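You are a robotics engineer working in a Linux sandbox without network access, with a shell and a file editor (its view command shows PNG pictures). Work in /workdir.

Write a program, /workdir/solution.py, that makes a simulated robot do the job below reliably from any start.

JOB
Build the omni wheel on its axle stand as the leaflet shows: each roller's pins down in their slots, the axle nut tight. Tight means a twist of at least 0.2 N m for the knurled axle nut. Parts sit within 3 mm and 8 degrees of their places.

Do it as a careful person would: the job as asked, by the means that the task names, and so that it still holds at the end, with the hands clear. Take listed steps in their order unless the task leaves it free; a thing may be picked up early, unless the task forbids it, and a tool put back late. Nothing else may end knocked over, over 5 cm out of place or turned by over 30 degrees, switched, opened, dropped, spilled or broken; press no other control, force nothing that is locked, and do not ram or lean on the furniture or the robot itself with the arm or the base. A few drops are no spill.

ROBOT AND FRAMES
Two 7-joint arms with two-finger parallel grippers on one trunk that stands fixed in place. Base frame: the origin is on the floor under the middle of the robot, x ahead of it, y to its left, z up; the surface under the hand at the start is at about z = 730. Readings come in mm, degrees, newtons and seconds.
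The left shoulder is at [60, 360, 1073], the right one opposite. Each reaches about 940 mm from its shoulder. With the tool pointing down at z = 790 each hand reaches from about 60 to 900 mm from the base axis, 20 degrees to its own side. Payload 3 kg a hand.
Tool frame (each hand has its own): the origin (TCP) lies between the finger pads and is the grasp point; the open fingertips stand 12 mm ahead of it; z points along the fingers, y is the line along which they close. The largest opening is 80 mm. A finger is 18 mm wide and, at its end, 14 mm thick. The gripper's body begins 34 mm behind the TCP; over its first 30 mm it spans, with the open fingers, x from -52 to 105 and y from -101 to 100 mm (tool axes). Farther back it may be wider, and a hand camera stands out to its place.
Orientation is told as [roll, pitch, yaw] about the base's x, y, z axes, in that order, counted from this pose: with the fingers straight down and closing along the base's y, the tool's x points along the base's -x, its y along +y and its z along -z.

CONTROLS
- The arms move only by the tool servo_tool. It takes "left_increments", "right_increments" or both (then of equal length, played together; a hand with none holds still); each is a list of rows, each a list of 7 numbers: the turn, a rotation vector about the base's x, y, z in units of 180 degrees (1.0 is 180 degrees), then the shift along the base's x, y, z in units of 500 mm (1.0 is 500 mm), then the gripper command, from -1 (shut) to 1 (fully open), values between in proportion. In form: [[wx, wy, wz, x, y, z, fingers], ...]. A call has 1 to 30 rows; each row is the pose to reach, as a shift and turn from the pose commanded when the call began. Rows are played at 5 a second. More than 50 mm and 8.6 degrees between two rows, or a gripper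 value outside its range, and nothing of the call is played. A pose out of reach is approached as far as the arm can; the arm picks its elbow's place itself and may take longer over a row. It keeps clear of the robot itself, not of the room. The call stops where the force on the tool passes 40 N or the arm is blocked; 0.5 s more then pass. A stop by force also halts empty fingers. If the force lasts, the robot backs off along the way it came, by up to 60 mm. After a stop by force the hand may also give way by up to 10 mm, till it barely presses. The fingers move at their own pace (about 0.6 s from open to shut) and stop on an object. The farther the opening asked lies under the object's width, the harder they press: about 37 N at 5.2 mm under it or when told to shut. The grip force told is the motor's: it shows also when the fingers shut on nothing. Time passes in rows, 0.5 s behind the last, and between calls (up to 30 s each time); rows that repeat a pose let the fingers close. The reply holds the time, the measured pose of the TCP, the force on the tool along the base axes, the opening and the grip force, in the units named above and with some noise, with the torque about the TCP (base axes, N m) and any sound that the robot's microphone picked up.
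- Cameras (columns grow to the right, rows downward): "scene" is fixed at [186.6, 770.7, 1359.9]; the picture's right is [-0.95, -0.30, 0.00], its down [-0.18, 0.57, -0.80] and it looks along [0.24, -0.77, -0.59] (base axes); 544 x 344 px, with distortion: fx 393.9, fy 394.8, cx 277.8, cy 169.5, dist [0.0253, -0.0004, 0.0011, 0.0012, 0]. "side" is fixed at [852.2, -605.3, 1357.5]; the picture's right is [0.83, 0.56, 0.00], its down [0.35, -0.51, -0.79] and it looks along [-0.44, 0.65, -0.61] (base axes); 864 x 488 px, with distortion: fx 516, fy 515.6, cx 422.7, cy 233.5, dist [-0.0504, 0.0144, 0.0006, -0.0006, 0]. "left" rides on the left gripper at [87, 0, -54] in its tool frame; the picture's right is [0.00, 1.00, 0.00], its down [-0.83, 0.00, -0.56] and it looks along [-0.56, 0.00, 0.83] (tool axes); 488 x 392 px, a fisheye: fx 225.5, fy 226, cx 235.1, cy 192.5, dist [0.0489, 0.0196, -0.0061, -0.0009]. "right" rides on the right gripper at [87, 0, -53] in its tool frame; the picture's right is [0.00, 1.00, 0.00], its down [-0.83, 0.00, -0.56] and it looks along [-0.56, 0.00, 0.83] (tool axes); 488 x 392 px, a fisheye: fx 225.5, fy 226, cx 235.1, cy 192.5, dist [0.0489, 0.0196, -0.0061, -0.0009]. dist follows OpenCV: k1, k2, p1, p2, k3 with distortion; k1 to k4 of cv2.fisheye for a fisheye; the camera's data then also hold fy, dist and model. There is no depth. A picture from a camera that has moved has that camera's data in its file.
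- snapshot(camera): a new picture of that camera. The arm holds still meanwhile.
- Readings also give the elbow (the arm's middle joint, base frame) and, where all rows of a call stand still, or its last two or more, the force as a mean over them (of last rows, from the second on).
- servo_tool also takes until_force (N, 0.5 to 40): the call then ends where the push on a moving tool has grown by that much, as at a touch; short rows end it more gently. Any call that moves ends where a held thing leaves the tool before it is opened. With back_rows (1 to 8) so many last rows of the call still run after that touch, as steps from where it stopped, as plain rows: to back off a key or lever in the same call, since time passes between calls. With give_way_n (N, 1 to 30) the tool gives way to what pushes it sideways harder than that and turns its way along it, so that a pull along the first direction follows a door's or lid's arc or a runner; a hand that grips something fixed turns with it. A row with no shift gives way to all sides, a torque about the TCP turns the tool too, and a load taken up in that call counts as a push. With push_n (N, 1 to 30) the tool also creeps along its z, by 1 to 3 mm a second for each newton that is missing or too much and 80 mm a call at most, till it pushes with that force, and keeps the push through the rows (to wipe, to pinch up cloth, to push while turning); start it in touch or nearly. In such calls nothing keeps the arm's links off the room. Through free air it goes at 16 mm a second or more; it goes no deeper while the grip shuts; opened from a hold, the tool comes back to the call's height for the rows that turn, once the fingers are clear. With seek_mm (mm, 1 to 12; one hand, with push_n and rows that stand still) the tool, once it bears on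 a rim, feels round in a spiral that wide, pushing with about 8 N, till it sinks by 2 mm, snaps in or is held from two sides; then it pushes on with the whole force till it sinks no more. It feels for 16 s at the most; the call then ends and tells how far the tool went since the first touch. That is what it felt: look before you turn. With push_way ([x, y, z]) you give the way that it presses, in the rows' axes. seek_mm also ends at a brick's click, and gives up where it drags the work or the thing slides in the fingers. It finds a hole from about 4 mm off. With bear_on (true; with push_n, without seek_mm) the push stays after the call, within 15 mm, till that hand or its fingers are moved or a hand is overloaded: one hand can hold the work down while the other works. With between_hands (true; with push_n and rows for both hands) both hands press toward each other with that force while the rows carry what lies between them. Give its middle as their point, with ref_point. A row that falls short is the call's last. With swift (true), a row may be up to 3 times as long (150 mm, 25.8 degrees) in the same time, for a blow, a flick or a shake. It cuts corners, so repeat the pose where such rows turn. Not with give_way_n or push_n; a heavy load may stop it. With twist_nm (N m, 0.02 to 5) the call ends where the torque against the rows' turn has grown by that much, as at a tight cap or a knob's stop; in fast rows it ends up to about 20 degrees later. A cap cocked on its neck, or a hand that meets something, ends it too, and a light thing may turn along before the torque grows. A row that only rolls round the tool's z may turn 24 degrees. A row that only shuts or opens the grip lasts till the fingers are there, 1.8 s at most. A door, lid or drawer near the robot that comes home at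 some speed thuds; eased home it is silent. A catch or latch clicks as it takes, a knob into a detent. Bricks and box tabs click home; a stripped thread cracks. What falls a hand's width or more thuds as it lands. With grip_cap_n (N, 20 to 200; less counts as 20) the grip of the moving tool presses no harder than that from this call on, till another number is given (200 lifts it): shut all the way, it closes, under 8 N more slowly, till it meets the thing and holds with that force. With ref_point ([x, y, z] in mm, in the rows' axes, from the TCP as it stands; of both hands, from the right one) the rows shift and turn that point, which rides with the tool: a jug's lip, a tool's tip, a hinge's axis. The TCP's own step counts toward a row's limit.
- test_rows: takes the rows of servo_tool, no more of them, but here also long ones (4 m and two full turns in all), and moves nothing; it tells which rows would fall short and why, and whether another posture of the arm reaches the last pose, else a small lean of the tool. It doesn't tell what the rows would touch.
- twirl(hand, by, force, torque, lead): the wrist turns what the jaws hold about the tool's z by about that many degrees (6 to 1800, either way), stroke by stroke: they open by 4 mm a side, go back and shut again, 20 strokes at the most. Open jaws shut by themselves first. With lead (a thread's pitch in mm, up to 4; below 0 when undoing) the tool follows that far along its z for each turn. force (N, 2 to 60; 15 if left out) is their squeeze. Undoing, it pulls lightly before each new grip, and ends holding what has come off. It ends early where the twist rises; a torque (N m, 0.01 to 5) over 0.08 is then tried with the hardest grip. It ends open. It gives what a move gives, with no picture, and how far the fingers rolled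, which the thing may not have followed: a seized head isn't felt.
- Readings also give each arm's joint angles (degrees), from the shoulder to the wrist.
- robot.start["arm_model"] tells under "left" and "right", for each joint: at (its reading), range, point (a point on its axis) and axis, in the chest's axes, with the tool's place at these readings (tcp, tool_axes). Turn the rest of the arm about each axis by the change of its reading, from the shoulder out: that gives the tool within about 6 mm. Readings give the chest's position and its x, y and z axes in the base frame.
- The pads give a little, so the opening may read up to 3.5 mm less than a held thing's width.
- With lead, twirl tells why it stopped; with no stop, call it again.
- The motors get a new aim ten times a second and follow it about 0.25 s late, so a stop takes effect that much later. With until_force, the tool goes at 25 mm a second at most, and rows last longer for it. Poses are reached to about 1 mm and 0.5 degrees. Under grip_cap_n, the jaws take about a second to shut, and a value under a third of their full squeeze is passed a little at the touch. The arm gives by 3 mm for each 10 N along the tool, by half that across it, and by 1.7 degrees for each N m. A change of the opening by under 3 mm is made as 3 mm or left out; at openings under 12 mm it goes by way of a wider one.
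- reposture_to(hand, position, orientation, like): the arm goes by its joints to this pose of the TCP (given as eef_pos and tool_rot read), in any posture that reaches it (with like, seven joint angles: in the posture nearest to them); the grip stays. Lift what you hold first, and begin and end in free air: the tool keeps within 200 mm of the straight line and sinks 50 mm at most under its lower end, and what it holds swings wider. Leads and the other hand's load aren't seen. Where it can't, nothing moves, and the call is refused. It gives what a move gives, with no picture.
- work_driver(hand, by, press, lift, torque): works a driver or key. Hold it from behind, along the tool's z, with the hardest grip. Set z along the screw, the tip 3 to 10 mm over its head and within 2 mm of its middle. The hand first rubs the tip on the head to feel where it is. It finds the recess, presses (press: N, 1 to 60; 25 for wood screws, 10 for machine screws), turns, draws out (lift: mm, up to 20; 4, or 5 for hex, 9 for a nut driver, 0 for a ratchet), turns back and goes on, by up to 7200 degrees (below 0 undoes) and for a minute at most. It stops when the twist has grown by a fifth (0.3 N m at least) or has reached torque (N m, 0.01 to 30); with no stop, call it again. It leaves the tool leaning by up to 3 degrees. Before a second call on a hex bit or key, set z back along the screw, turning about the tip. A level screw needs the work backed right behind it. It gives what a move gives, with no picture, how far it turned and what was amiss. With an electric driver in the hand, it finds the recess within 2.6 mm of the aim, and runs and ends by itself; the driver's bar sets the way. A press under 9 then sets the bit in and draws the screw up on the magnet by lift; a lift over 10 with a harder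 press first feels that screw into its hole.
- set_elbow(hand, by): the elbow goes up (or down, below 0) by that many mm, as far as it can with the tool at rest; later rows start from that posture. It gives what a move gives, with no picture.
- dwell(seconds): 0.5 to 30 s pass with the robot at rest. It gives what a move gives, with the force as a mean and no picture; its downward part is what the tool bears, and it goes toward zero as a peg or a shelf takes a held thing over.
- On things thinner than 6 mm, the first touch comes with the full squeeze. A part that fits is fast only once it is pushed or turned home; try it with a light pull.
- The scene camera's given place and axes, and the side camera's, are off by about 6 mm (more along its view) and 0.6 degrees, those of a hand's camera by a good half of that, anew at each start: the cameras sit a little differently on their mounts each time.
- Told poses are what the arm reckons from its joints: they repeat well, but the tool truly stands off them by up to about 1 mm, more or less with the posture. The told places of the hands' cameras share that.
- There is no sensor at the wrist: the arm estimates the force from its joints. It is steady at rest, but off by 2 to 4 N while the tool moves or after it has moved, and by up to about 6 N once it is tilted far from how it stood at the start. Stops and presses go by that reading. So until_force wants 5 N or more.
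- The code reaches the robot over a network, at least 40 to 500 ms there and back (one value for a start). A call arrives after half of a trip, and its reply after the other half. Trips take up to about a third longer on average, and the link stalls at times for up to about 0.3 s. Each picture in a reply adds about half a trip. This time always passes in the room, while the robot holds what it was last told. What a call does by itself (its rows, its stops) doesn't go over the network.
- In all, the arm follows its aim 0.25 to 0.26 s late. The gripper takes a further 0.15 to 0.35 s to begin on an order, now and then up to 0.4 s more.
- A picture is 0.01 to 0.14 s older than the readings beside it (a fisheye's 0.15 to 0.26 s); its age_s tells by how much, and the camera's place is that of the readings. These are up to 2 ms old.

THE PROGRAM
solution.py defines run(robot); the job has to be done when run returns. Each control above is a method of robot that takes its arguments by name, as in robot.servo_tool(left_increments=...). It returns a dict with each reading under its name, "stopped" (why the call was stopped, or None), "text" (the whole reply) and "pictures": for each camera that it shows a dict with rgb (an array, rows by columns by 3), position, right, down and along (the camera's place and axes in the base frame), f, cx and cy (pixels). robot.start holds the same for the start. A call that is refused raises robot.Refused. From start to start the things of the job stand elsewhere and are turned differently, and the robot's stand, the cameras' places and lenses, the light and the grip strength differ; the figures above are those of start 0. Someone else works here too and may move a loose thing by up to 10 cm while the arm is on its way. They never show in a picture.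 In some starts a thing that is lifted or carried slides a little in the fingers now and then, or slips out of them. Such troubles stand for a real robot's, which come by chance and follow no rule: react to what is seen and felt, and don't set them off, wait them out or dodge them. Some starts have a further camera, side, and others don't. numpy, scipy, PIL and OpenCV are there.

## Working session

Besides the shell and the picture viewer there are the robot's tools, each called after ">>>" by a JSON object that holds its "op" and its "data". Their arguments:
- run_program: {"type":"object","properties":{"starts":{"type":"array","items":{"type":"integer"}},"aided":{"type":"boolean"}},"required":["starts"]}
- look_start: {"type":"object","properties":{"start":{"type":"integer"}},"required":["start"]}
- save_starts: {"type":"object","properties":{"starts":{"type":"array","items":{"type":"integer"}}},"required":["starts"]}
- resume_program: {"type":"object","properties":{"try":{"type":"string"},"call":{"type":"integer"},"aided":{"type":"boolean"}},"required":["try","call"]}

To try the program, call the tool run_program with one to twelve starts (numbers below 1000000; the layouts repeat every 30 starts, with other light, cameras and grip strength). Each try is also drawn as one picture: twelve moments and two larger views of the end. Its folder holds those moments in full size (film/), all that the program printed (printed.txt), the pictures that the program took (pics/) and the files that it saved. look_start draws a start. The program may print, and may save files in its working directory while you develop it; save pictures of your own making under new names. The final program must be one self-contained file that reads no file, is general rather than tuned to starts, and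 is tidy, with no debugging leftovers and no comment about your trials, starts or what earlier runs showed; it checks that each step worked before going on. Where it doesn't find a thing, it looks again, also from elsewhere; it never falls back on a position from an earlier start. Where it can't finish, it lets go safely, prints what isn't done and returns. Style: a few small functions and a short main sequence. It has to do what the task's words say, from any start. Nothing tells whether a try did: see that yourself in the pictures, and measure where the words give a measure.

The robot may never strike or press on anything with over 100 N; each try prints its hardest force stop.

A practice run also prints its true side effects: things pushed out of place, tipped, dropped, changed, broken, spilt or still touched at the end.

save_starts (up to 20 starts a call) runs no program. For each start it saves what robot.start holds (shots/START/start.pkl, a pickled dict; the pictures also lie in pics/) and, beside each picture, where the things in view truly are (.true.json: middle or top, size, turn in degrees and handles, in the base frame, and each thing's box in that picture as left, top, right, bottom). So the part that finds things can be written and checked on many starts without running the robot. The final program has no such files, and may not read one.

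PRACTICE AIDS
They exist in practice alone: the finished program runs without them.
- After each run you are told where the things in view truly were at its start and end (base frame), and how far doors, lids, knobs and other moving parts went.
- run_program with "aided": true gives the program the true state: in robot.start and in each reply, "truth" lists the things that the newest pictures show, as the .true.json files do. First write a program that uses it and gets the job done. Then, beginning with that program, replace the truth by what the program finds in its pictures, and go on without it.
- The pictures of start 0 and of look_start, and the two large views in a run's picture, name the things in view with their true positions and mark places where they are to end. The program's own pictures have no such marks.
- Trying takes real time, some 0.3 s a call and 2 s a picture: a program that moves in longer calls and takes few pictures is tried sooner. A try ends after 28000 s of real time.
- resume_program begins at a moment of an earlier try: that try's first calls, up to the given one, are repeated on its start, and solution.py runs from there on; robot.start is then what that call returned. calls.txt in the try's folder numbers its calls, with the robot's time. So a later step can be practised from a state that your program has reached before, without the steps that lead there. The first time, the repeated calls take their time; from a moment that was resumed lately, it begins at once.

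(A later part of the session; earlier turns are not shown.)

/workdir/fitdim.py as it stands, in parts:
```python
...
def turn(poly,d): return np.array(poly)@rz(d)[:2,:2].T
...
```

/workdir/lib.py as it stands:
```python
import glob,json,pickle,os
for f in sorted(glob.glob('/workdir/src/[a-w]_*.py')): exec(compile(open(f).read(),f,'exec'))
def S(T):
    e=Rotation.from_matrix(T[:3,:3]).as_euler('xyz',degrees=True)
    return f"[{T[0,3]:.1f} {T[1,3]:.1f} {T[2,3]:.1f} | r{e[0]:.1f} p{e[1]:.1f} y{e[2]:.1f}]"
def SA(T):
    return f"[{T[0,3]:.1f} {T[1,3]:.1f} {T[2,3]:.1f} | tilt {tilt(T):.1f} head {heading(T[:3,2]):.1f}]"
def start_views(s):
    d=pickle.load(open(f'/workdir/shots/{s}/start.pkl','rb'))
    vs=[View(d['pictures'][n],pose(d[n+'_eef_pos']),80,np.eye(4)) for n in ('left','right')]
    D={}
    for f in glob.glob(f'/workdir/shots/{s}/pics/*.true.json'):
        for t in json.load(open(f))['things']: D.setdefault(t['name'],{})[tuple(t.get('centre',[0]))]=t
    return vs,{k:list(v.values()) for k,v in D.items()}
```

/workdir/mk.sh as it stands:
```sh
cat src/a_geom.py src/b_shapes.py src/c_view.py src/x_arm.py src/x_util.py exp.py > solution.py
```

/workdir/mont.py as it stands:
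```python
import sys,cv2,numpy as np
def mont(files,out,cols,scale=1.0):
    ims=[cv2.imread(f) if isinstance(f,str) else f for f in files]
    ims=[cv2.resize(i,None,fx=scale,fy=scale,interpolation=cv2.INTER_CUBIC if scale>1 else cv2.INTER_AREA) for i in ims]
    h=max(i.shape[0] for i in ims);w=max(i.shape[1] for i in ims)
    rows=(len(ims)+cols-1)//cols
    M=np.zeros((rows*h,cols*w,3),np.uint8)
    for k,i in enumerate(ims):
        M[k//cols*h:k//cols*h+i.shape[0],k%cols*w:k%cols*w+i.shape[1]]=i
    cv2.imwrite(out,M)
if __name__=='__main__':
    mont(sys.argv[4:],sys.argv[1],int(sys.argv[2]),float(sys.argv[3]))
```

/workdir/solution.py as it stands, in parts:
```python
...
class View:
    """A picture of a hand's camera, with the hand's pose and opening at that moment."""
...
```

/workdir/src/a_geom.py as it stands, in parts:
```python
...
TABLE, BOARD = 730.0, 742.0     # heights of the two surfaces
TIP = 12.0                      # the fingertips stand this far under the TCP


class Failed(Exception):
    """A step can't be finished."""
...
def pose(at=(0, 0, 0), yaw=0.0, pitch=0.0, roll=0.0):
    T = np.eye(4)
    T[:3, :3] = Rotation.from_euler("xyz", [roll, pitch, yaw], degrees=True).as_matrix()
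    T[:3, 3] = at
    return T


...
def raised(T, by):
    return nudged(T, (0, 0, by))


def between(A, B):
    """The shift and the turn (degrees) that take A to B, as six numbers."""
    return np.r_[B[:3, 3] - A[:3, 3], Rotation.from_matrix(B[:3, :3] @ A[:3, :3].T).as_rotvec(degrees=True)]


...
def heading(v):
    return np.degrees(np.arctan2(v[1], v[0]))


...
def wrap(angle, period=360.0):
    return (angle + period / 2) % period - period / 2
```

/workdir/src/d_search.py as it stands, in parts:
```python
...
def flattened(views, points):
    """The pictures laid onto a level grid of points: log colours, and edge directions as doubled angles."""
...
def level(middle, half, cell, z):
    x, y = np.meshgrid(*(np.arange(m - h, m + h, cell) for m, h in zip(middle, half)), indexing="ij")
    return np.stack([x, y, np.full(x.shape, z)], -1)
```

View /workdir/v/a.jpg

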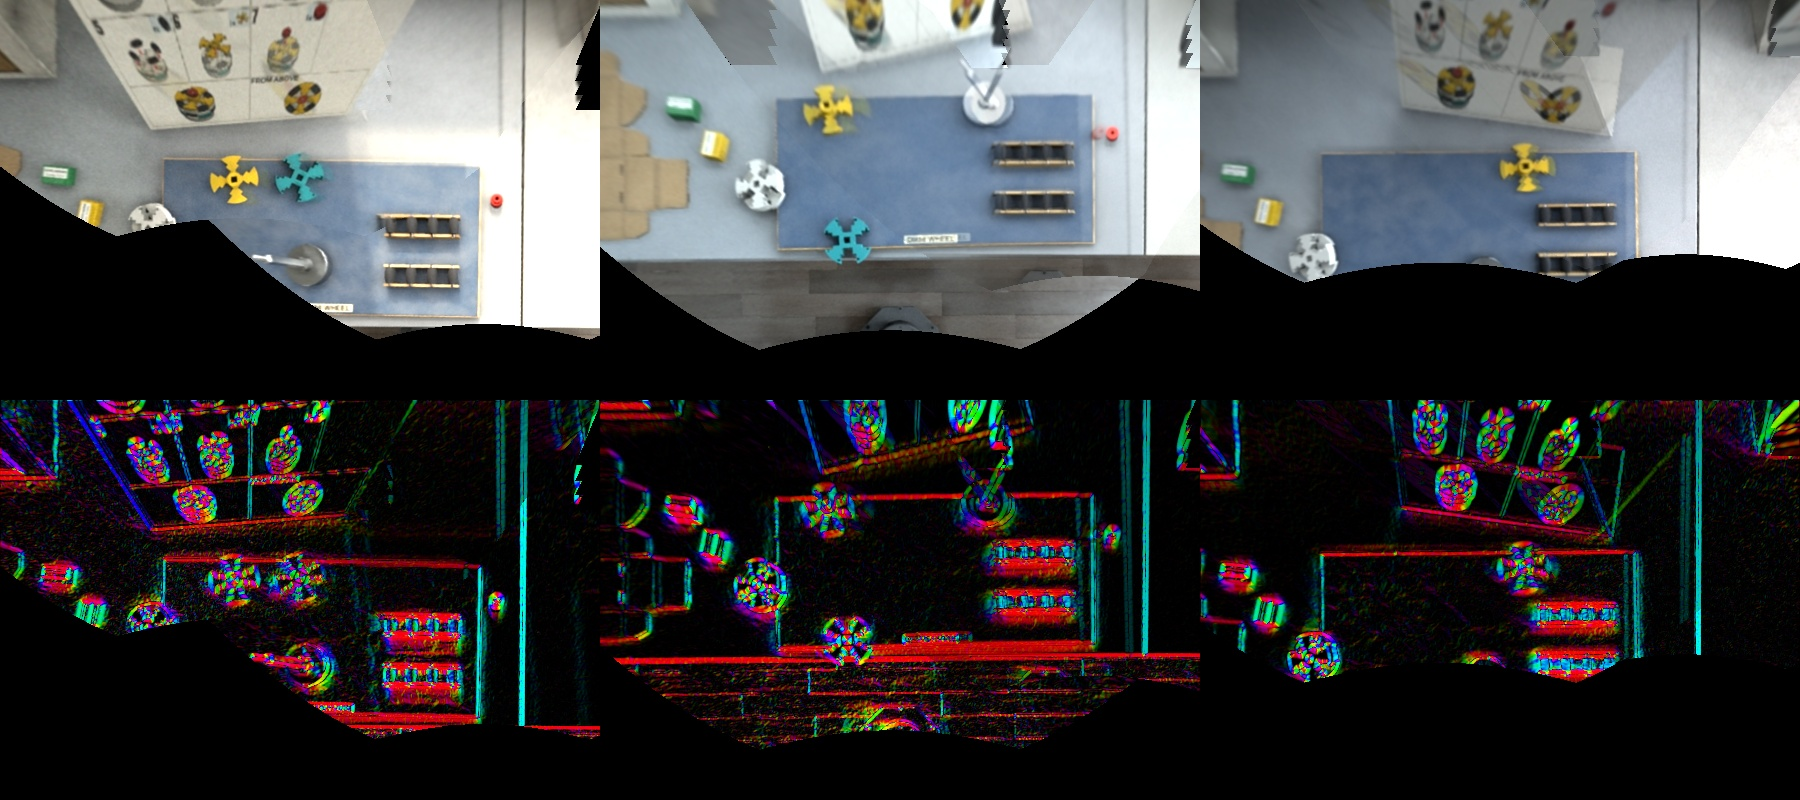

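```bash
cd /workdir && cat > src/e_arm.py <<'EOF'
# ---------------------------------------------------------------- the arms

class Arm:
    """One arm: `aim` is its commanded pose, `at` its measured one."""

    def __init__(self, robot, name):
        self.robot, self.name, self.side = robot, name, 1 if name == "left" else -1
        self.mount, self.calibrated = np.eye(4), False
        self.read(robot.start)
        self.aim, self.opening = self.at, min(self.gap, 80)

    def read(self, reply):
        roll, pitch, yaw = reply[self.name + "_tool_rot"]
        self.at = pose(reply[self.name + "_eef_pos"], yaw, pitch, roll)
        self.gap, self.force = reply[self.name + "_finger_gap"], np.array(reply[self.name + "_ft_force"])

    def outward(self, T):
        """From the shoulder to the wrist, seen from above."""
        return T[:2, 3] + 200 * T[:2, 2] - (60, 360 * self.side)

    def angles(self, T):
        """Yaw, pitch and roll, the yaw counted as the wrist can turn."""
        roll, pitch, yaw = Rotation.from_matrix(T[:3, :3]).as_euler("xyz", degrees=True)
        return np.array([self.mid_yaw(T) + wrap(yaw - self.mid_yaw(T)), pitch, roll])

    def mid_yaw(self, T):
        return heading(self.outward(T)) - 45 * self.side

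    def reaches(self, T):
        return 280 < norm(self.outward(T)) < REACH and abs(self.angles(T)[0] - self.mid_yaw(T)) < 145

    def play(self, poses, **options):
        """One call of the servo; tells why it was stopped."""
        steps = [between(self.aim, T) for T in poses]
        rows = [np.r_[step[3:] / 180, step[:3] / 500, self.opening / 40 - 1].tolist() for step in steps]
        reply = self.robot.servo_tool(**{self.name + "_increments": rows}, **options)
        self.read(reply)
        self.aim = self.at if reply["stopped"] else poses[-1]
        return reply["stopped"]

    def move(self, *goals, speed=180.0, **options):
        """Goes straight from goal to goal at speed (mm/s); tells whether nothing stopped it."""
        marks, poses = [np.r_[T[:3, 3], self.angles(T)] for T in (self.aim, *goals)], []
        for a, b in zip(marks, marks[1:]):
            n = int(max(norm((b - a)[:3]) * 5 / speed, abs(b - a)[3:].sum() / 8)) + 1
            poses += [pose(v[:3], *v[3:]) for v in np.linspace(a, b, n + 1)[1:]]
            poses.append(poses[-1])
        return not any(self.play(poses[k:k + 22], **options) for k in range(0, len(poses), 22))

    def travel(self, T):
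        """Goes up, across over everything on the board, and down to T."""
        start, end = (raised(P, max(0, CLEAR - P[2, 3])) for P in (self.aim, T))
        return self.move(start, end, T)

    def fingers(self, opening):
        self.opening = opening
        return not self.play([self.aim] * 2)

    def look(self):
        picture = self.robot.snapshot(camera=self.name)["pictures"][self.name]
        return View(picture, self.at, self.gap, self.mount)


EOF
python3 - <<'EOF'
p='/workdir/src/a_geom.py';s=open(p).read()
s=s.replace("under the TCP\n","under the TCP\nCLEAR = 868.0                   # at this height the hand and its load pass over the axle\nREACH = 775.0                   # how far from its shoulder a hand works\n",1);open(p,'w').write(s)
EOF
mkdir -p old && mv src/x_arm.py src/x_util.py old/ && cat > src/x_log.py <<'EOF'

import pickle,sys
LOG=[]
def S(T):
    e=Rotation.from_matrix(T[:3,:3]).as_euler('xyz',degrees=True)
    return f"[{T[0,3]:.1f} {T[1,3]:.1f} {T[2,3]:.1f} | r{e[0]:.1f} p{e[1]:.1f} y{e[2]:.1f}]"
def _look(self,tag=''):
    r=self.robot.snapshot(camera=self.name); self.truth=r.get('truth')
    LOG.append(dict(tag=tag or sys._getframe(1).f_code.co_name,pic=r['pictures'][self.name],hand=self.at,gap=self.gap,mount=self.mount,truth=self.truth))
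    v=View(r["pictures"][self.name], self.at, self.gap, self.mount);v.n=len(LOG)-1
    return v
Arm.look=_look
_run=run
def run(robot):
    try: _run(robot)
    finally: pickle.dump(LOG,open('views.pkl','wb'))
EOF
cat > exp.py <<'EOF'
def run(robot):
    L=Arm(robot,'left');R=Arm(robot,'right');arms=[L,R]
    R.move(pose((300,-560,1050)));W={}
    def upd(A):
        for t in A.truth:
            if t['name']!='rubber roller': W[t['name']]=t
    rs={}
    for y in (320,140,-40,-220):
        L.travel(pose((540,y,1010),0,20));L.look('survey');upd(L)
        for t in L.truth:
            if t['name']=='rubber roller': rs[tuple(t['centre'])]=t
    A=L
    def use(c):
        nonlocal A
        if not A.reaches(pose(c)@pose((30,0,0))):
            A.travel(pose((300,560*A.side,1050)));A=R if A is L else L
    def see(name,c,h,ys,off):
        use(c)
        for y in ys:
            A.travel(pose((*c[:2],742),y)@pose((off,0,h)));A.look(name);upd(A)
    c=np.mean(list(rs),0);see('racks',c,130,[0],60)
    see('roller',sorted(rs)[1],50,[-90*A.side],20)
    see('nut',W['knurled axle nut']['centre'],60,[-30,40],30)
    see('stand',W['axle stand']['centre'],110,[-45,0,45],15)
    see('double',W['double carrier']['centre'],100,[0],45)
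EOF
echo 'cat src/[a-e]_*.py exp.py src/x_log.py > solution.py' > mk.sh; sh mk.sh
```

```text
(no output)
```

>>> {"op": "run_program", "data": {"starts": [30,35,38,41,42,44,45,48,49,54,32,39], "aided": true}}

```text
start 30: the program ran to its end; ended at 63 s after 29 calls; force stops 0; side effects: none; picture: runs/019_start30/film.png
truly, at the start (base frame, mm): axle stand middle [365.0, 30.0, 785.0], turned 15.0 degrees; roller carrier middle [543.0, 36.0, 749.0], turned -116.0 degrees; double carrier middle [442.0, 336.0, 750.0], turned -45.0 degrees; spoked cover middle [540.0, 168.0, 750.0], turned -172.0 degrees; rubber roller middle [345.0, -139.0, 753.0], turned -91.0 degrees; rubber roller middle [345.0, -181.0, 753.0], turned -91.0 degrees; rubber roller middle [344.0, -223.0, 753.0], turned -91.0 degrees; rubber roller middle [344.0, -265.0, 753.0], turned -91.0 degrees; rubber roller middle [445.0, -140.0, 753.0], turned -91.0 degrees; rubber roller middle [445.0, -182.0, 753.0], turned -91.0 degrees; rubber roller middle [444.0, -224.0, 753.0], turned -91.0 degrees; rubber roller middle [444.0, -266.0, 753.0], turned -91.0 degrees; knurled axle nut middle [506.0, -353.0, 737.0], turned 58.0 degrees; blue project board middle [422.0, 0.0, 743.0], turned -91.0 degrees; red plug middle [584.0, -710.0, 735.0], turned 90.0 degrees
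truly, at the end (base frame, mm): axle stand middle [365.0, 30.0, 785.0], turned 15.0 degrees; roller carrier middle [543.0, 36.0, 749.0], turned -116.0 degrees; double carrier middle [442.0, 336.0, 750.0], turned -45.0 degrees; spoked cover middle [540.0, 168.0, 750.0], turned -172.0 degrees; rubber roller middle [345.0, -139.0, 753.0], turned -91.0 degrees; rubber roller middle [345.0, -181.0, 753.0], turned -91.0 degrees; rubber roller middle [344.0, -223.0, 753.0], turned -91.0 degrees; rubber roller middle [344.0, -265.0, 753.0], turned -91.0 degrees; rubber roller middle [445.0, -140.0, 753.0], turned -91.0 degrees; rubber roller middle [445.0, -182.0, 753.0], turned -91.0 degrees; rubber roller middle [444.0, -224.0, 753.0], turned -91.0 degrees; rubber roller middle [444.0, -266.0, 753.0], turned -91.0 degrees; knurled axle nut middle [506.0, -353.0, 737.0], turned 58.0 degrees; servo horn pack middle [470.0, 470.0, 738.0], turned -12.0 degrees; boxed gyro board middle [550.0, 535.0, 738.0], turned -96.0 degrees; brown mailer right inner wall middle [397.0, 566.0, 731.0], turned to 0.0 degrees (shut 90.0, open 0.0)
truly, parts that move: brown mailer right inner wall turns from 90 (shut) to 0 (open) degrees: 0 at the start, 0 to 0 on the way, 0 at the end; brown mailer right wall top turns from 90 (shut) to 0 (open) degrees: 0 at the start, 0 to 0 on the way, 0 at the end; brown mailer right outer wall turns from 90 (shut) to 0 (open) degrees: -0 at the start, -0 to -0 on the way, -0 at the end; brown mailer right front ear turns from 90 (shut) to 0 (open) degrees: -0 at the start, -0 to -0 on the way, -0 at the end

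start 35: the program ran to its end; ended at 56 s after 28 calls; force stops 0; side effects: none; picture: runs/019_start35/film.png
truly, at the start (base frame, mm): axle stand middle [653.0, -169.0, 785.0], turned -38.0 degrees; roller carrier middle [390.0, -43.0, 749.0], turned 15.0 degrees; double carrier middle [578.0, 294.0, 752.0], turned -89.0 degrees; spoked cover middle [581.0, 116.0, 750.0], turned 22.0 degrees; rubber roller middle [448.0, -125.0, 753.0], turned -90.0 degrees; rubber roller middle [448.0, -167.0, 753.0], turned -90.0 degrees; rubber roller middle [449.0, -209.0, 753.0], turned -90.0 degrees; rubber roller middle [449.0, -251.0, 753.0], turned -90.0 degrees; rubber roller middle [548.0, -124.0, 753.0], turned -90.0 degrees; rubber roller middle [548.0, -166.0, 753.0], turned -90.0 degrees; rubber roller middle [549.0, -208.0, 753.0], turned -90.0 degrees; rubber roller middle [549.0, -250.0, 753.0], turned -90.0 degrees; knurled axle nut middle [680.0, -46.0, 749.0], turned 45.0 degrees; omni wheel leaflet middle [874.0, 100.0, 863.0], turned -84.0 degrees; blue project board middle [522.0, 16.0, 743.0], turned -90.0 degrees
truly, at the end (base frame, mm): axle stand middle [653.0, -169.0, 785.0], turned -38.0 degrees; roller carrier middle [390.0, -43.0, 749.0], turned 15.0 degrees; double carrier middle [578.0, 294.0, 752.0], turned -89.0 degrees; spoked cover middle [581.0, 116.0, 750.0], turned 22.0 degrees; rubber roller middle [448.0, -125.0, 753.0], turned -90.0 degrees; rubber roller middle [448.0, -167.0, 753.0], turned -90.0 degrees; rubber roller middle [449.0, -209.0, 753.0], turned -90.0 degrees; rubber roller middle [449.0, -251.0, 753.0], turned -90.0 degrees; rubber roller middle [548.0, -124.0, 753.0], turned -90.0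 degrees; rubber roller middle [548.0, -166.0, 753.0], turned -90.0 degrees; rubber roller middle [549.0, -208.0, 753.0], turned -90.0 degrees; rubber roller middle [549.0, -250.0, 753.0], turned -90.0 degrees; knurled axle nut middle [680.0, -46.0, 749.0], turned 45.0 degrees; servo horn pack middle [570.0, 520.0, 738.0], turned -12.0 degrees; boxed gyro board middle [650.0, 585.0, 738.0], turned -96.0 degrees; omni wheel leaflet middle [874.0, 100.0, 863.0], turned -84.0 degrees
truly, parts that move: brown mailer right inner wall turns from 90 (shut) to 0 (open) degrees: 0 at the start, 0 to 0 on the way, 0 at the end; brown mailer right front ear turns from 90 (shut) to 0 (open) degrees: -0 at the start, -0 to -0 on the way, -0 at the end; brown mailer right wall top turns from 90 (shut) to 0 (open) degrees: 0 at the start, 0 to 0 on the way, 0 at the end

start 38: the program ran to its end; ended at 47 s after 25 calls; force stops 0; side effects: none; picture: runs/019_start38/film.png
truly, at the start (base frame, mm): axle stand middle [599.0, 25.0, 785.0], turned 161.0 degrees; roller carrier middle [443.0, 246.0, 749.0], turned 1.0 degrees; double carrier middle [412.0, 404.0, 752.0], turned 66.0 degrees; spoked cover middle [612.0, 272.0, 750.0], turned 172.0 degrees; rubber roller middle [432.0, -60.0, 753.0], turned -88.0 degrees; rubber roller middle [433.0, -102.0, 753.0], turned -88.0 degrees; rubber roller middle [435.0, -144.0, 753.0], turned -88.0 degrees; rubber roller middle [436.0, -186.0, 753.0], turned -88.0 degrees; rubber roller middle [532.0, -57.0, 753.0], turned -88.0 degrees; rubber roller middle [533.0, -99.0, 753.0], turned -88.0 degrees; rubber roller middle [535.0, -141.0, 753.0], turned -88.0 degrees; rubber roller middle [536.0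, -183.0, 753.0], turned -88.0 degrees; knurled axle nut middle [400.0, 22.0, 749.0], turned 160.0 degrees; blue project board middle [502.0, 83.0, 743.0], turned -88.0 degrees; omni wheel leaflet middle [833.0, 116.0, 863.0], turned -81.0 degrees
truly, at the end (base frame, mm): axle stand middle [599.0, 25.0, 785.0], turned 161.0 degrees; roller carrier middle [443.0, 246.0, 749.0], turned 1.0 degrees; double carrier middle [412.0, 404.0, 752.0], turned 66.0 degrees; spoked cover middle [612.0, 272.0, 750.0], turned 172.0 degrees; rubber roller middle [432.0, -60.0, 753.0], turned -88.0 degrees; rubber roller middle [433.0, -102.0, 753.0], turned -88.0 degrees; rubber roller middle [435.0, -144.0, 753.0], turned -88.0 degrees; rubber roller middle [436.0, -186.0, 753.0], turned -88.0 degrees; rubber roller middle [532.0, -57.0, 753.0], turned -88.0 degrees; rubber roller middle [533.0, -99.0, 753.0], turned -88.0 degrees; rubber roller middle [535.0, -141.0, 753.0], turned -88.0 degrees; rubber roller middle [536.0, -183.0, 753.0], turned -88.0 degrees; knurled axle nut middle [400.0, 22.0, 749.0], turned 160.0 degrees; servo horn pack middle [520.0, 570.0, 738.0], turned -12.0 degrees; brown mailer right inner wall middle [447.0, 666.0, 731.0], turned to 0.0 degrees (shut 90.0, open 0.0); boxed gyro board middle [600.0, 635.0, 738.0], turned -96.0 degrees
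truly, parts that move: brown mailer right inner wall turns from 90 (shut) to 0 (open) degrees: 0 at the start, 0 to 0 on the way, 0 at the end

start 41: the program ran to its end; ended at 49 s after 25 calls; force stops 0; side effects: none; picture: runs/019_start41/film.png
truly, at the start (base frame, mm): axle stand middle [589.0, -125.0, 785.0], turned -94.0 degrees; roller carrier middle [470.0, 272.0, 749.0], turned 41.0 degrees; double carrier middle [460.0, 418.0, 752.0], turned 48.0 degrees; spoked cover middle [605.0, 197.0, 750.0], turned 13.0 degrees; rubber roller middle [393.0, -18.0, 753.0], turned -91.0 degrees; rubber roller middle [392.0, -60.0, 753.0], turned -91.0 degrees; rubber roller middle [391.0, -102.0, 753.0], turned -91.0 degrees; rubber roller middle [390.0, -144.0, 753.0], turned -91.0 degrees; rubber roller middle [493.0, -20.0, 753.0], turned -91.0 degrees; rubber roller middle [492.0, -62.0, 753.0], turned -91.0 degrees; rubber roller middle [491.0, -104.0, 753.0], turned -91.0 degrees; rubber roller middle [490.0, -146.0, 753.0], turned -91.0 degrees; knurled axle nut middle [299.0, 241.0, 743.0], turned 89.0 degrees; omni wheel leaflet middle [813.0, 180.0, 863.0], turned -97.0 degrees; blue project board middle [470.0, 121.0, 743.0], turned -91.0 degrees
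truly, at the end (base frame, mm): axle stand middle [589.0, -125.0, 785.0], turned -94.0 degrees; roller carrier middle [470.0, 272.0, 749.0], turned 41.0 degrees; double carrier middle [460.0, 418.0, 752.0], turned 48.0 degrees; spoked cover middle [605.0, 197.0, 750.0], turned 13.0 degrees; rubber roller middle [393.0, -18.0, 753.0], turned -91.0 degrees; rubber roller middle [392.0, -60.0, 753.0], turned -91.0 degrees; rubber roller middle [391.0, -102.0, 753.0], turned -91.0 degrees; rubber roller middle [390.0, -144.0, 753.0], turned -91.0 degrees; rubber roller middle [493.0, -20.0, 753.0], turned -91.0 degrees; rubber roller middle [492.0, -62.0, 753.0], turned -91.0 degrees; rubber roller middle [491.0, -104.0, 753.0], turned -91.0 degrees; rubber roller middle [490.0, -146.0, 753.0], turned -91.0 degrees; knurled axle nut middle [299.0, 241.0, 743.0], turned 89.0 degrees; servo horn pack middle [520.0, 620.0, 738.0], turned -12.0 degrees; boxed gyro board middle [600.0, 685.0, 738.0], turned -96.0 degrees; brown mailer right inner wall middle [447.0, 716.0, 731.0], turned to 0.0 degrees (shut 90.0, open 0.0)
truly, parts that move: brown mailer right inner wall turns from 90 (shut) to 0 (open) degrees: 0 at the start, 0 to 0 on the way, 0 at the end

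start 42: the program ran to its end; ended at 42 s after 25 calls; force stops 0; side effects: none; picture: runs/019_start42/film.png
truly, at the start (base frame, mm): axle stand middle [498.0, 15.0, 785.0], turned 42.0 degrees; roller carrier middle [360.0, 51.0, 749.0], turned -39.0 degrees; double carrier middle [373.0, 242.0, 752.0], turned -64.0 degrees; spoked cover middle [541.0, 209.0, 750.0], turned 117.0 degrees; rubber roller middle [393.0, -122.0, 753.0], turned -89.0 degrees; rubber roller middle [393.0, -164.0, 753.0], turned -89.0 degrees; rubber roller middle [394.0, -206.0, 753.0], turned -89.0 degrees; rubber roller middle [394.0, -248.0, 753.0], turned -89.0 degrees; rubber roller middle [493.0, -121.0, 753.0], turned -89.0 degrees; rubber roller middle [493.0, -163.0, 753.0], turned -89.0 degrees; rubber roller middle [494.0, -205.0, 753.0], turned -89.0 degrees; rubber roller middle [494.0, -247.0, 753.0], turned -89.0 degrees; knurled axle nut middle [646.0, 68.0, 737.0], turned 71.0 degrees; omni wheel leaflet middle [831.0, 54.0, 863.0], turned -101.0 degrees; blue project board middle [466.0, 19.0, 743.0], turned -89.0 degrees; servo horn pack middle [520.0, 520.0, 738.0], turned -12.0 degrees
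truly, at the end (base frame, mm): axle stand middle [498.0, 15.0, 785.0], turned 42.0 degrees; roller carrier middle [360.0, 51.0, 749.0], turned -39.0 degrees; double carrier middle [373.0, 242.0, 752.0], turned -64.0 degrees; spoked cover middle [541.0, 209.0, 750.0], turned 117.0 degrees; rubber roller middle [393.0, -122.0, 753.0], turned -89.0 degrees; rubber roller middle [393.0, -164.0, 753.0], turned -89.0 degrees; rubber roller middle [394.0, -206.0, 753.0], turned -89.0 degrees; rubber roller middle [394.0, -248.0, 753.0], turned -89.0 degrees; rubber roller middle [493.0, -121.0, 753.0], turned -89.0 degrees; rubber roller middle [493.0, -163.0, 753.0], turned -89.0 degrees; rubber roller middle [494.0, -205.0, 753.0], turned -89.0 degrees; rubber roller middle [494.0, -247.0, 753.0], turned -89.0 degrees; knurled axle nut middle [646.0, 68.0, 737.0], turned 71.0 degrees; blue project board middle [466.0, 19.0, 743.0], turned -89.0 degrees; servo horn pack middle [520.0, 520.0, 738.0], turned -12.0 degrees; brown mailer right inner wall middle [447.0, 616.0, 731.0], turned to 0.0 degrees (shut 90.0, open 0.0)
truly, parts that move: brown mailer right inner wall turns from 90 (shut) to 0 (open) degrees: 0 at the start, 0 to 0 on the way, 0 at the end

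start 44: the program ran to its end; ended at 65 s after 30 calls; force stops 0; side effects: none; picture: runs/019_start44/film.png
truly, at the start (base frame, mm): axle stand middle [694.0, -138.0, 785.0], turned -21.0 degrees; roller carrier middle [417.0, 141.0, 749.0], turned -87.0 degrees; double carrier middle [530.0, 318.0, 748.0], turned -85.0 degrees; spoked cover middle [689.0, 181.0, 750.0], turned 101.0 degrees; rubber roller middle [492.0, -169.0, 753.0], turned -89.0 degrees; rubber roller middle [493.0, -211.0, 753.0], turned -89.0 degrees; rubber roller middle [493.0, -253.0, 753.0], turned -89.0 degrees; rubber roller middle [494.0, -295.0, 753.0], turned -89.0 degrees; rubber roller middle [592.0, -168.0, 753.0], turned -89.0 degrees; rubber roller middle [593.0, -210.0, 753.0], turned -89.0 degrees; rubber roller middle [593.0, -252.0, 753.0], turned -89.0 degrees; rubber roller middle [594.0, -294.0, 753.0], turned -89.0 degrees; knurled axle nut middle [643.0, -386.0, 737.0], turned -178.0 degrees; blue project board middle [565.0, -28.0, 743.0], turned -89.0 degrees; omni wheel leaflet middle [925.0, 16.0, 863.0], turned -77.0 degrees; servo horn pack middle [620.0, 420.0, 738.0], turned -12.0 degrees
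truly, at the end (base frame, mm): axle stand middle [694.0, -138.0, 785.0], turned -21.0 degrees; roller carrier middle [417.0, 141.0, 749.0], turned -87.0 degrees; double carrier middle [530.0, 318.0, 748.0], turned -85.0 degrees; spoked cover middle [689.0, 181.0, 750.0], turned 101.0 degrees; rubber roller middle [492.0, -169.0, 753.0], turned -89.0 degrees; rubber roller middle [493.0, -211.0, 753.0], turned -89.0 degrees; rubber roller middle [493.0, -253.0, 753.0], turned -89.0 degrees; rubber roller middle [494.0, -295.0, 753.0], turned -89.0 degrees; rubber roller middle [592.0, -168.0, 753.0], turned -89.0 degrees; rubber roller middle [593.0, -210.0, 753.0], turned -89.0 degrees; rubber roller middle [593.0, -252.0, 753.0], turned -89.0 degrees; rubber roller middle [594.0, -294.0, 753.0], turned -89.0 degrees; knurled axle nut middle [643.0, -386.0, 737.0], turned -178.0 degrees; servo horn pack middle [620.0, 420.0, 738.0], turned -12.0 degrees; brown mailer right inner wall middle [547.0, 516.0, 731.0], turned to 0.0 degrees (shut 90.0, open 0.0); boxed gyro board middle [700.0, 485.0, 738.0], turned -96.0 degrees
truly, parts that move: brown mailer right inner wall turns from 90 (shut) to 0 (open) degrees: 0 at the start, 0 to 0 on the way, 0 at the end; brown mailer right front ear turns from 90 (shut) to 0 (open) degrees: -0 at the start, -0 to -0 on the way, -0 at the end; brown mailer right wall top turns from 90 (shut) to 0 (open) degrees: 0 at the start, 0 to 0 on the way, 0 at the end; brown mailer front wall turns from 90 (shut) to 0 (open) degrees: 0 at the start, 0 to 0 on the way, 0 at the end; brown mailer right outer wall turns from 90 (shut) to 0 (open) degrees: -0 at the start, -0 to -0 on the way, -0 at the end

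start 45: the program ran to its end; ended at 62 s after 29 calls; force stops 0; side effects: none; picture: runs/019_start45/film.png
truly, at the start (base frame, mm): axle stand middle [712.0, -270.0, 785.0], turned 88.0 degrees; roller carrier middle [654.0, -52.0, 749.0], turned -102.0 degrees; double carrier middle [652.0, 140.0, 752.0], turned 95.0 degrees; spoked cover middle [488.0, -41.0, 750.0], turned -96.0 degrees; rubber roller middle [495.0, -201.0, 753.0], turned -91.0 degrees; rubber roller middle [494.0, -243.0, 753.0], turned -91.0 degrees; rubber roller middle [493.0, -285.0, 753.0], turned -91.0 degrees; rubber roller middle [493.0, -327.0, 753.0], turned -91.0 degrees; rubber roller middle [595.0, -202.0, 753.0], turned -91.0 degrees; rubber roller middle [594.0, -244.0, 753.0], turned -91.0 degrees; rubber roller middle [593.0, -286.0, 753.0], turned -91.0 degrees; rubber roller middle [593.0, -328.0, 753.0], turned -91.0 degrees; knurled axle nut middle [536.0, -389.0, 743.0], turned -6.0 degrees; blue project board middle [572.0, -62.0, 743.0], turned -91.0 degrees; omni wheel leaflet middle [926.0, -40.0, 863.0], turned -103.0 degrees
truly, at the end (base frame, mm): axle stand middle [712.0, -270.0, 785.0], turned 88.0 degrees; roller carrier middle [654.0, -52.0, 749.0], turned -102.0 degrees; double carrier middle [652.0, 140.0, 752.0], turned 95.0 degrees; spoked cover middle [488.0, -41.0, 750.0], turned -96.0 degrees; rubber roller middle [495.0, -201.0, 753.0], turned -91.0 degrees; rubber roller middle [494.0, -243.0, 753.0], turned -91.0 degrees; rubber roller middle [493.0, -285.0, 753.0], turned -91.0 degrees; rubber roller middle [493.0, -327.0, 753.0], turned -91.0 degrees; rubber roller middle [595.0, -202.0, 753.0], turned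 -91.0 degrees; rubber roller middle [594.0, -244.0, 753.0], turned -91.0 degrees; rubber roller middle [593.0, -286.0, 753.0], turned -91.0 degrees; rubber roller middle [593.0, -328.0, 753.0], turned -91.0 degrees; knurled axle nut middle [536.0, -389.0, 743.0], turned -6.0 degrees; blue project board middle [572.0, -62.0, 743.0], turned -91.0 degrees; omni wheel leaflet middle [926.0, -40.0, 863.0], turned -103.0 degrees; servo horn pack middle [620.0, 420.0, 738.0], turned -12.0 degrees
truly, parts that move: brown mailer right inner wall turns from 90 (shut) to 0 (open) degrees: 0 at the start, 0 to 0 on the way, 0 at the end; brown mailer right wall top turns from 90 (shut) to 0 (open) degrees: 0 at the start, 0 to 0 on the way, 0 at the end; brown mailer right outer wall turns from 90 (shut) to 0 (open) degrees: -0 at the start, -0 to -0 on the way, -0 at the end; brown mailer right front ear turns from 90 (shut) to 0 (open) degrees: -0 at the start, -0 to -0 on the way, -0 at the end; brown mailer front wall turns from 90 (shut) to 0 (open) degrees: 0 at the start, 0 to 0 on the way, 0 at the end

start 48: the program ran to its end; ended at 45 s after 25 calls; force stops 0; side effects: none; picture: runs/019_start48/film.png
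truly, at the start (base frame, mm): axle stand middle [560.0, 52.0, 785.0], turned 29.0 degrees; roller carrier middle [603.0, 395.0, 749.0], turned -159.0 degrees; double carrier middle [694.0, 109.0, 752.0], turned -105.0 degrees; spoked cover middle [443.0, 290.0, 750.0], turned -134.0 degrees; rubber roller middle [500.0, -36.0, 753.0], turned -90.0 degrees; rubber roller middle [500.0, -78.0, 753.0], turned -90.0 degrees; rubber roller middle [500.0, -120.0, 753.0], turned -90.0 degrees; rubber roller middle [499.0, -162.0, 753.0], turned -90.0 degrees; rubber roller middle [600.0, -37.0, 753.0], turned -90.0 degrees; rubber roller middle [600.0, -79.0, 753.0], turned -90.0 degrees; rubber roller middle [600.0, -121.0, 753.0], turned -90.0 degrees; rubber roller middle [599.0, -163.0, 753.0], turned -90.0 degrees; knurled axle nut middle [406.0, 142.0, 741.0], turned 124.0 degrees; blue project board middle [576.0, 104.0, 743.0], turned -90.0 degrees; servo horn pack middle [620.0, 620.0, 738.0], turned -12.0 degrees
truly, at the end (base frame, mm): axle stand middle [560.0, 52.0, 785.0], turned 29.0 degrees; roller carrier middle [603.0, 395.0, 749.0], turned -159.0 degrees; double carrier middle [694.0, 109.0, 752.0], turned -105.0 degrees; spoked cover middle [443.0, 290.0, 750.0], turned -134.0 degrees; rubber roller middle [500.0, -36.0, 753.0], turned -90.0 degrees; rubber roller middle [500.0, -78.0, 753.0], turned -90.0 degrees; rubber roller middle [500.0, -120.0, 753.0], turned -90.0 degrees; rubber roller middle [499.0, -162.0, 753.0], turned -90.0 degrees; rubber roller middle [600.0, -37.0, 753.0], turned -90.0 degrees; rubber roller middle [600.0, -79.0, 753.0], turned -90.0 degrees; rubber roller middle [600.0, -121.0, 753.0], turned -90.0 degrees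; rubber roller middle [599.0, -163.0, 753.0], turned -90.0 degrees; knurled axle nut middle [406.0, 142.0, 741.0], turned 124.0 degrees; omni wheel leaflet middle [912.0, 150.0, 863.0], turned -103.0 degrees; blue project board middle [576.0, 104.0, 743.0], turned -90.0 degrees

start 49: the program ran to its end; ended at 45 s after 25 calls; force stops 0; side effects: none; picture: runs/019_start49/film.png
truly, at the start (base frame, mm): axle stand middle [340.0, 67.0, 785.0], turned -110.0 degrees; roller carrier middle [297.0, 269.0, 749.0], turned 63.0 degrees; double carrier middle [377.0, 418.0, 751.0], turned 104.0 degrees; spoked cover middle [565.0, -10.0, 750.0], turned 7.0 degrees; rubber roller middle [368.0, -52.0, 753.0], turned -89.0 degrees; rubber roller middle [369.0, -94.0, 753.0], turned -89.0 degrees; rubber roller middle [370.0, -136.0, 753.0], turned -89.0 degrees; rubber roller middle [370.0, -178.0, 753.0], turned -89.0 degrees; rubber roller middle [468.0, -50.0, 753.0], turned -89.0 degrees; rubber roller middle [469.0, -92.0, 753.0], turned -89.0 degrees; rubber roller middle [470.0, -134.0, 753.0], turned -89.0 degrees; rubber roller middle [470.0, -176.0, 753.0], turned -89.0 degrees; knurled axle nut middle [273.0, -59.0, 740.0], turned -92.0 degrees; omni wheel leaflet middle [762.0, 24.0, 863.0], turned -98.0 degrees; blue project board middle [441.0, 89.0, 743.0], turned -89.0 degrees
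truly, at the end (base frame, mm): axle stand middle [340.0, 67.0, 785.0], turned -110.0 degrees; roller carrier middle [297.0, 269.0, 749.0], turned 63.0 degrees; double carrier middle [377.0, 418.0, 751.0], turned 104.0 degrees; spoked cover middle [565.0, -10.0, 750.0], turned 7.0 degrees; rubber roller middle [368.0, -52.0, 753.0], turned -89.0 degrees; rubber roller middle [369.0, -94.0, 753.0], turned -89.0 degrees; rubber roller middle [370.0, -136.0, 753.0], turned -89.0 degrees; rubber roller middle [370.0, -178.0, 753.0], turned -89.0 degrees; rubber roller middle [468.0, -50.0, 753.0], turned -89.0 degrees; rubber roller middle [469.0, -92.0, 753.0], turned -89.0 degrees; rubber roller middle [470.0, -134.0, 753.0], turned -89.0 degrees; rubber roller middle [470.0, -176.0, 753.0], turned -89.0 degrees; knurled axle nut middle [273.0, -59.0, 740.0], turned -92.0 degrees; servo horn pack middle [470.0, 520.0, 738.0], turned -12.0 degrees; brown mailer right inner wall middle [397.0, 616.0, 731.0], turned to 0.0 degrees (shut 90.0, open 0.0); boxed gyro board middle [550.0, 585.0, 738.0], turned -96.0 degrees
truly, parts that move: brown mailer right inner wall turns from 90 (shut) to 0 (open) degrees: 0 at the start, 0 to 0 on the way, 0 at the end

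start 54: the program ran to its end; ended at 52 s after 25 calls; force stops 0; side effects: none; picture: runs/019_start54/film.png
truly, at the start (base frame, mm): axle stand middle [266.0, -27.0, 785.0], turned -94.0 degrees; roller carrier middle [540.0, 245.0, 749.0], turned -3.0 degrees; double carrier middle [417.0, 365.0, 748.0], turned 81.0 degrees; spoked cover middle [554.0, -42.0, 750.0], turned -171.0 degrees; rubber roller middle [343.0, -121.0, 753.0], turned -90.0 degrees; rubber roller middle [343.0, -163.0, 753.0], turned -90.0 degrees; rubber roller middle [344.0, -205.0, 753.0], turned -90.0 degrees; rubber roller middle [344.0, -247.0, 753.0], turned -90.0 degrees; rubber roller middle [443.0, -120.0, 753.0], turned -90.0 degrees; rubber roller middle [443.0, -162.0, 753.0], turned -90.0 degrees; rubber roller middle [444.0, -204.0, 753.0], turned -90.0 degrees; rubber roller middle [444.0, -246.0, 753.0], turned -90.0 degrees; knurled axle nut middle [377.0, 244.0, 749.0], turned -14.0 degrees; omni wheel leaflet middle [735.0, 17.0, 863.0], turned -90.0 degrees; blue project board middle [418.0, 20.0, 743.0], turned -90.0 degrees
truly, at the end (base frame, mm): axle stand middle [266.0, -27.0, 785.0], turned -94.0 degrees; roller carrier middle [540.0, 245.0, 749.0], turned -3.0 degrees; double carrier middle [417.0, 365.0, 748.0], turned 81.0 degrees; spoked cover middle [554.0, -42.0, 750.0], turned -171.0 degrees; rubber roller middle [343.0, -121.0, 753.0], turned -90.0 degrees; rubber roller middle [343.0, -163.0, 753.0], turned -90.0 degrees; rubber roller middle [344.0, -205.0, 753.0], turned -90.0 degrees; rubber roller middle [344.0, -247.0, 753.0], turned -90.0 degrees; rubber roller middle [443.0, -120.0, 753.0], turned -90.0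 degrees; rubber roller middle [443.0, -162.0, 753.0], turned -90.0 degrees; rubber roller middle [444.0, -204.0, 753.0], turned -90.0 degrees; rubber roller middle [444.0, -246.0, 753.0], turned -90.0 degrees; knurled axle nut middle [377.0, 244.0, 749.0], turned -14.0 degrees; servo horn pack middle [470.0, 470.0, 738.0], turned -12.0 degrees; boxed gyro board middle [550.0, 535.0, 738.0], turned -96.0 degrees; brown mailer right inner wall middle [397.0, 566.0, 731.0], turned to 0.0 degrees (shut 90.0, open 0.0)
truly, parts that move: brown mailer right inner wall turns from 90 (shut) to 0 (open) degrees: 0 at the start, 0 to 0 on the way, 0 at the end

start 32: the program ran to its end; ended at 51 s after 25 calls; force stops 0; side effects: none; picture: runs/019_start32/film.png
truly, at the start (base frame, mm): axle stand middle [343.0, 326.0, 785.0], turned 10.0 degrees; roller carrier middle [491.0, 197.0, 749.0], turned 172.0 degrees; double carrier middle [478.0, 400.0, 752.0], turned -170.0 degrees; spoked cover middle [610.0, 298.0, 750.0], turned -84.0 degrees; rubber roller middle [403.0, -52.0, 753.0], turned -90.0 degrees; rubber roller middle [402.0, -94.0, 753.0], turned -90.0 degrees; rubber roller middle [402.0, -136.0, 753.0], turned -90.0 degrees; rubber roller middle [402.0, -178.0, 753.0], turned -90.0 degrees; rubber roller middle [503.0, -52.0, 753.0], turned -90.0 degrees; rubber roller middle [502.0, -94.0, 753.0], turned -90.0 degrees; rubber roller middle [502.0, -136.0, 753.0], turned -90.0 degrees; rubber roller middle [502.0, -178.0, 753.0], turned -90.0 degrees; knurled axle nut middle [635.0, 181.0, 749.0], turned -147.0 degrees; blue project board middle [479.0, 88.0, 743.0], turned -90.0 degrees; servo horn pack middle [520.0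, 570.0, 738.0], turned -12.0 degrees; omni wheel leaflet middle [791.0, 221.0, 863.0], turned -92.0 degrees
truly, at the end (base frame, mm): axle stand middle [383.0, 257.0, 785.0], turned 14.0 degrees; roller carrier middle [491.0, 197.0, 749.0], turned 172.0 degrees; double carrier middle [478.0, 400.0, 752.0], turned -170.0 degrees; spoked cover middle [610.0, 298.0, 750.0], turned -84.0 degrees; rubber roller middle [403.0, -52.0, 753.0], turned -90.0 degrees; rubber roller middle [402.0, -94.0, 753.0], turned -90.0 degrees; rubber roller middle [402.0, -136.0, 753.0], turned -90.0 degrees; rubber roller middle [402.0, -178.0, 753.0], turned -90.0 degrees; rubber roller middle [503.0, -52.0, 753.0], turned -90.0 degrees; rubber roller middle [502.0, -94.0, 753.0], turned -90.0 degrees; rubber roller middle [502.0, -136.0, 753.0], turned -90.0 degrees; rubber roller middle [502.0, -178.0, 753.0], turned -90.0 degrees; knurled axle nut middle [635.0, 181.0, 749.0], turned -147.0 degrees; servo horn pack middle [520.0, 570.0, 738.0], turned -12.0 degrees; boxed gyro board middle [600.0, 635.0, 738.0], turned -96.0 degrees; brown mailer right inner wall middle [447.0, 666.0, 731.0], turned to 0.0 degrees (shut 90.0, open 0.0)
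truly, parts that move: brown mailer right inner wall turns from 90 (shut) to 0 (open) degrees: 0 at the start, 0 to 0 on the way, 0 at the end

start 39: the program ran to its end; ended at 45 s after 25 calls; force stops 0; side effects: none; picture: runs/019_start39/film.png
truly, at the start (base frame, mm): axle stand middle [614.0, 274.0, 785.0], turned 137.0 degrees; roller carrier middle [490.0, 352.0, 749.0], turned 9.0 degrees; double carrier middle [584.0, 89.0, 752.0], turned -90.0 degrees; spoked cover middle [384.0, 209.0, 750.0], turned -143.0 degrees; rubber roller middle [413.0, -57.0, 753.0], turned -91.0 degrees; rubber roller middle [413.0, -99.0, 753.0], turned -91.0 degrees; rubber roller middle [412.0, -141.0, 753.0], turned -91.0 degrees; rubber roller middle [411.0, -183.0, 753.0], turned -91.0 degrees; rubber roller middle [513.0, -59.0, 753.0], turned -91.0 degrees; rubber roller middle [513.0, -101.0, 753.0], turned -91.0 degrees; rubber roller middle [512.0, -143.0, 753.0], turned -91.0 degrees; rubber roller middle [511.0, -185.0, 753.0], turned -91.0 degrees; knurled axle nut middle [337.0, -10.0, 749.0], turned 116.0 degrees; servo horn pack middle [520.0, 570.0, 738.0], turned -12.0 degrees; boxed gyro board middle [600.0, 635.0, 738.0], turned -96.0 degrees; omni wheel leaflet middle [823.0, 155.0, 863.0], turned -81.0 degrees
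truly, at the end (base frame, mm): axle stand middle [614.0, 274.0, 785.0], turned 137.0 degrees; roller carrier middle [490.0, 352.0, 749.0], turned 9.0 degrees; double carrier middle [584.0, 89.0, 752.0], turned -90.0 degrees; spoked cover middle [384.0, 209.0, 750.0], turned -143.0 degrees; rubber roller middle [413.0, -57.0, 753.0], turned -91.0 degrees; rubber roller middle [413.0, -99.0, 753.0], turned -91.0 degrees; rubber roller middle [412.0, -141.0, 753.0], turned -91.0 degrees; rubber roller middle [411.0, -183.0, 753.0], turned -91.0 degrees; rubber roller middle [513.0, -59.0, 753.0], turned -91.0 degrees; rubber roller middle [513.0, -101.0, 753.0], turned -91.0 degrees; rubber roller middle [512.0, -143.0, 753.0], turned -91.0 degrees; rubber roller middle [511.0, -185.0, 753.0], turned -91.0 degrees; knurled axle nut middle [337.0, -10.0, 749.0], turned 116.0 degrees; blue project board middle [490.0, 82.0, 743.0], turned -91.0 degrees; omni wheel leaflet middle [823.0, 155.0, 863.0], turned -81.0 degrees
```

```bash
cd /workdir && cat >> lib.py <<'EOF'
def load(run):
    D=pickle.load(open(glob.glob(f'/workdir/runs/{run}/views.pkl')[0],'rb'));vs=[]
    for i,d in enumerate(D):
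        v=View(d['pic'],d['hand'],d['gap'],d['mount']);v.tag,v.truth,v.n=d['tag'],d['truth'],i;vs.append(v)
    return vs
def truths(vs):
    D={}
    for v in vs:
        for t in v.truth or []: D.setdefault(t['name'],{})[tuple(np.round(np.array(t.get('centre',[0]))/4))]=t
    return {k:list(v.values()) for k,v in D.items()}
SET=[30, 35, 38, 41, 42, 44, 45, 48, 49, 54, 32, 39]
EOF
cat > t2.py <<'EOF'
from lib import *
from mont import mont
ims=[]
for s in SET:
    vs=load(f'019_start{s}')
    P=level((500,40),(300,490),2,753);c,e=flattened(vs[:4],P)
    ims+=[np.clip((np.exp(c)-8)*1.3,0,255).astype(np.uint8)[::-1,::-1,::-1]]
mont(ims,'v/a.jpg',4)
EOF
python3 t2.py
```

```text
(no output)
```

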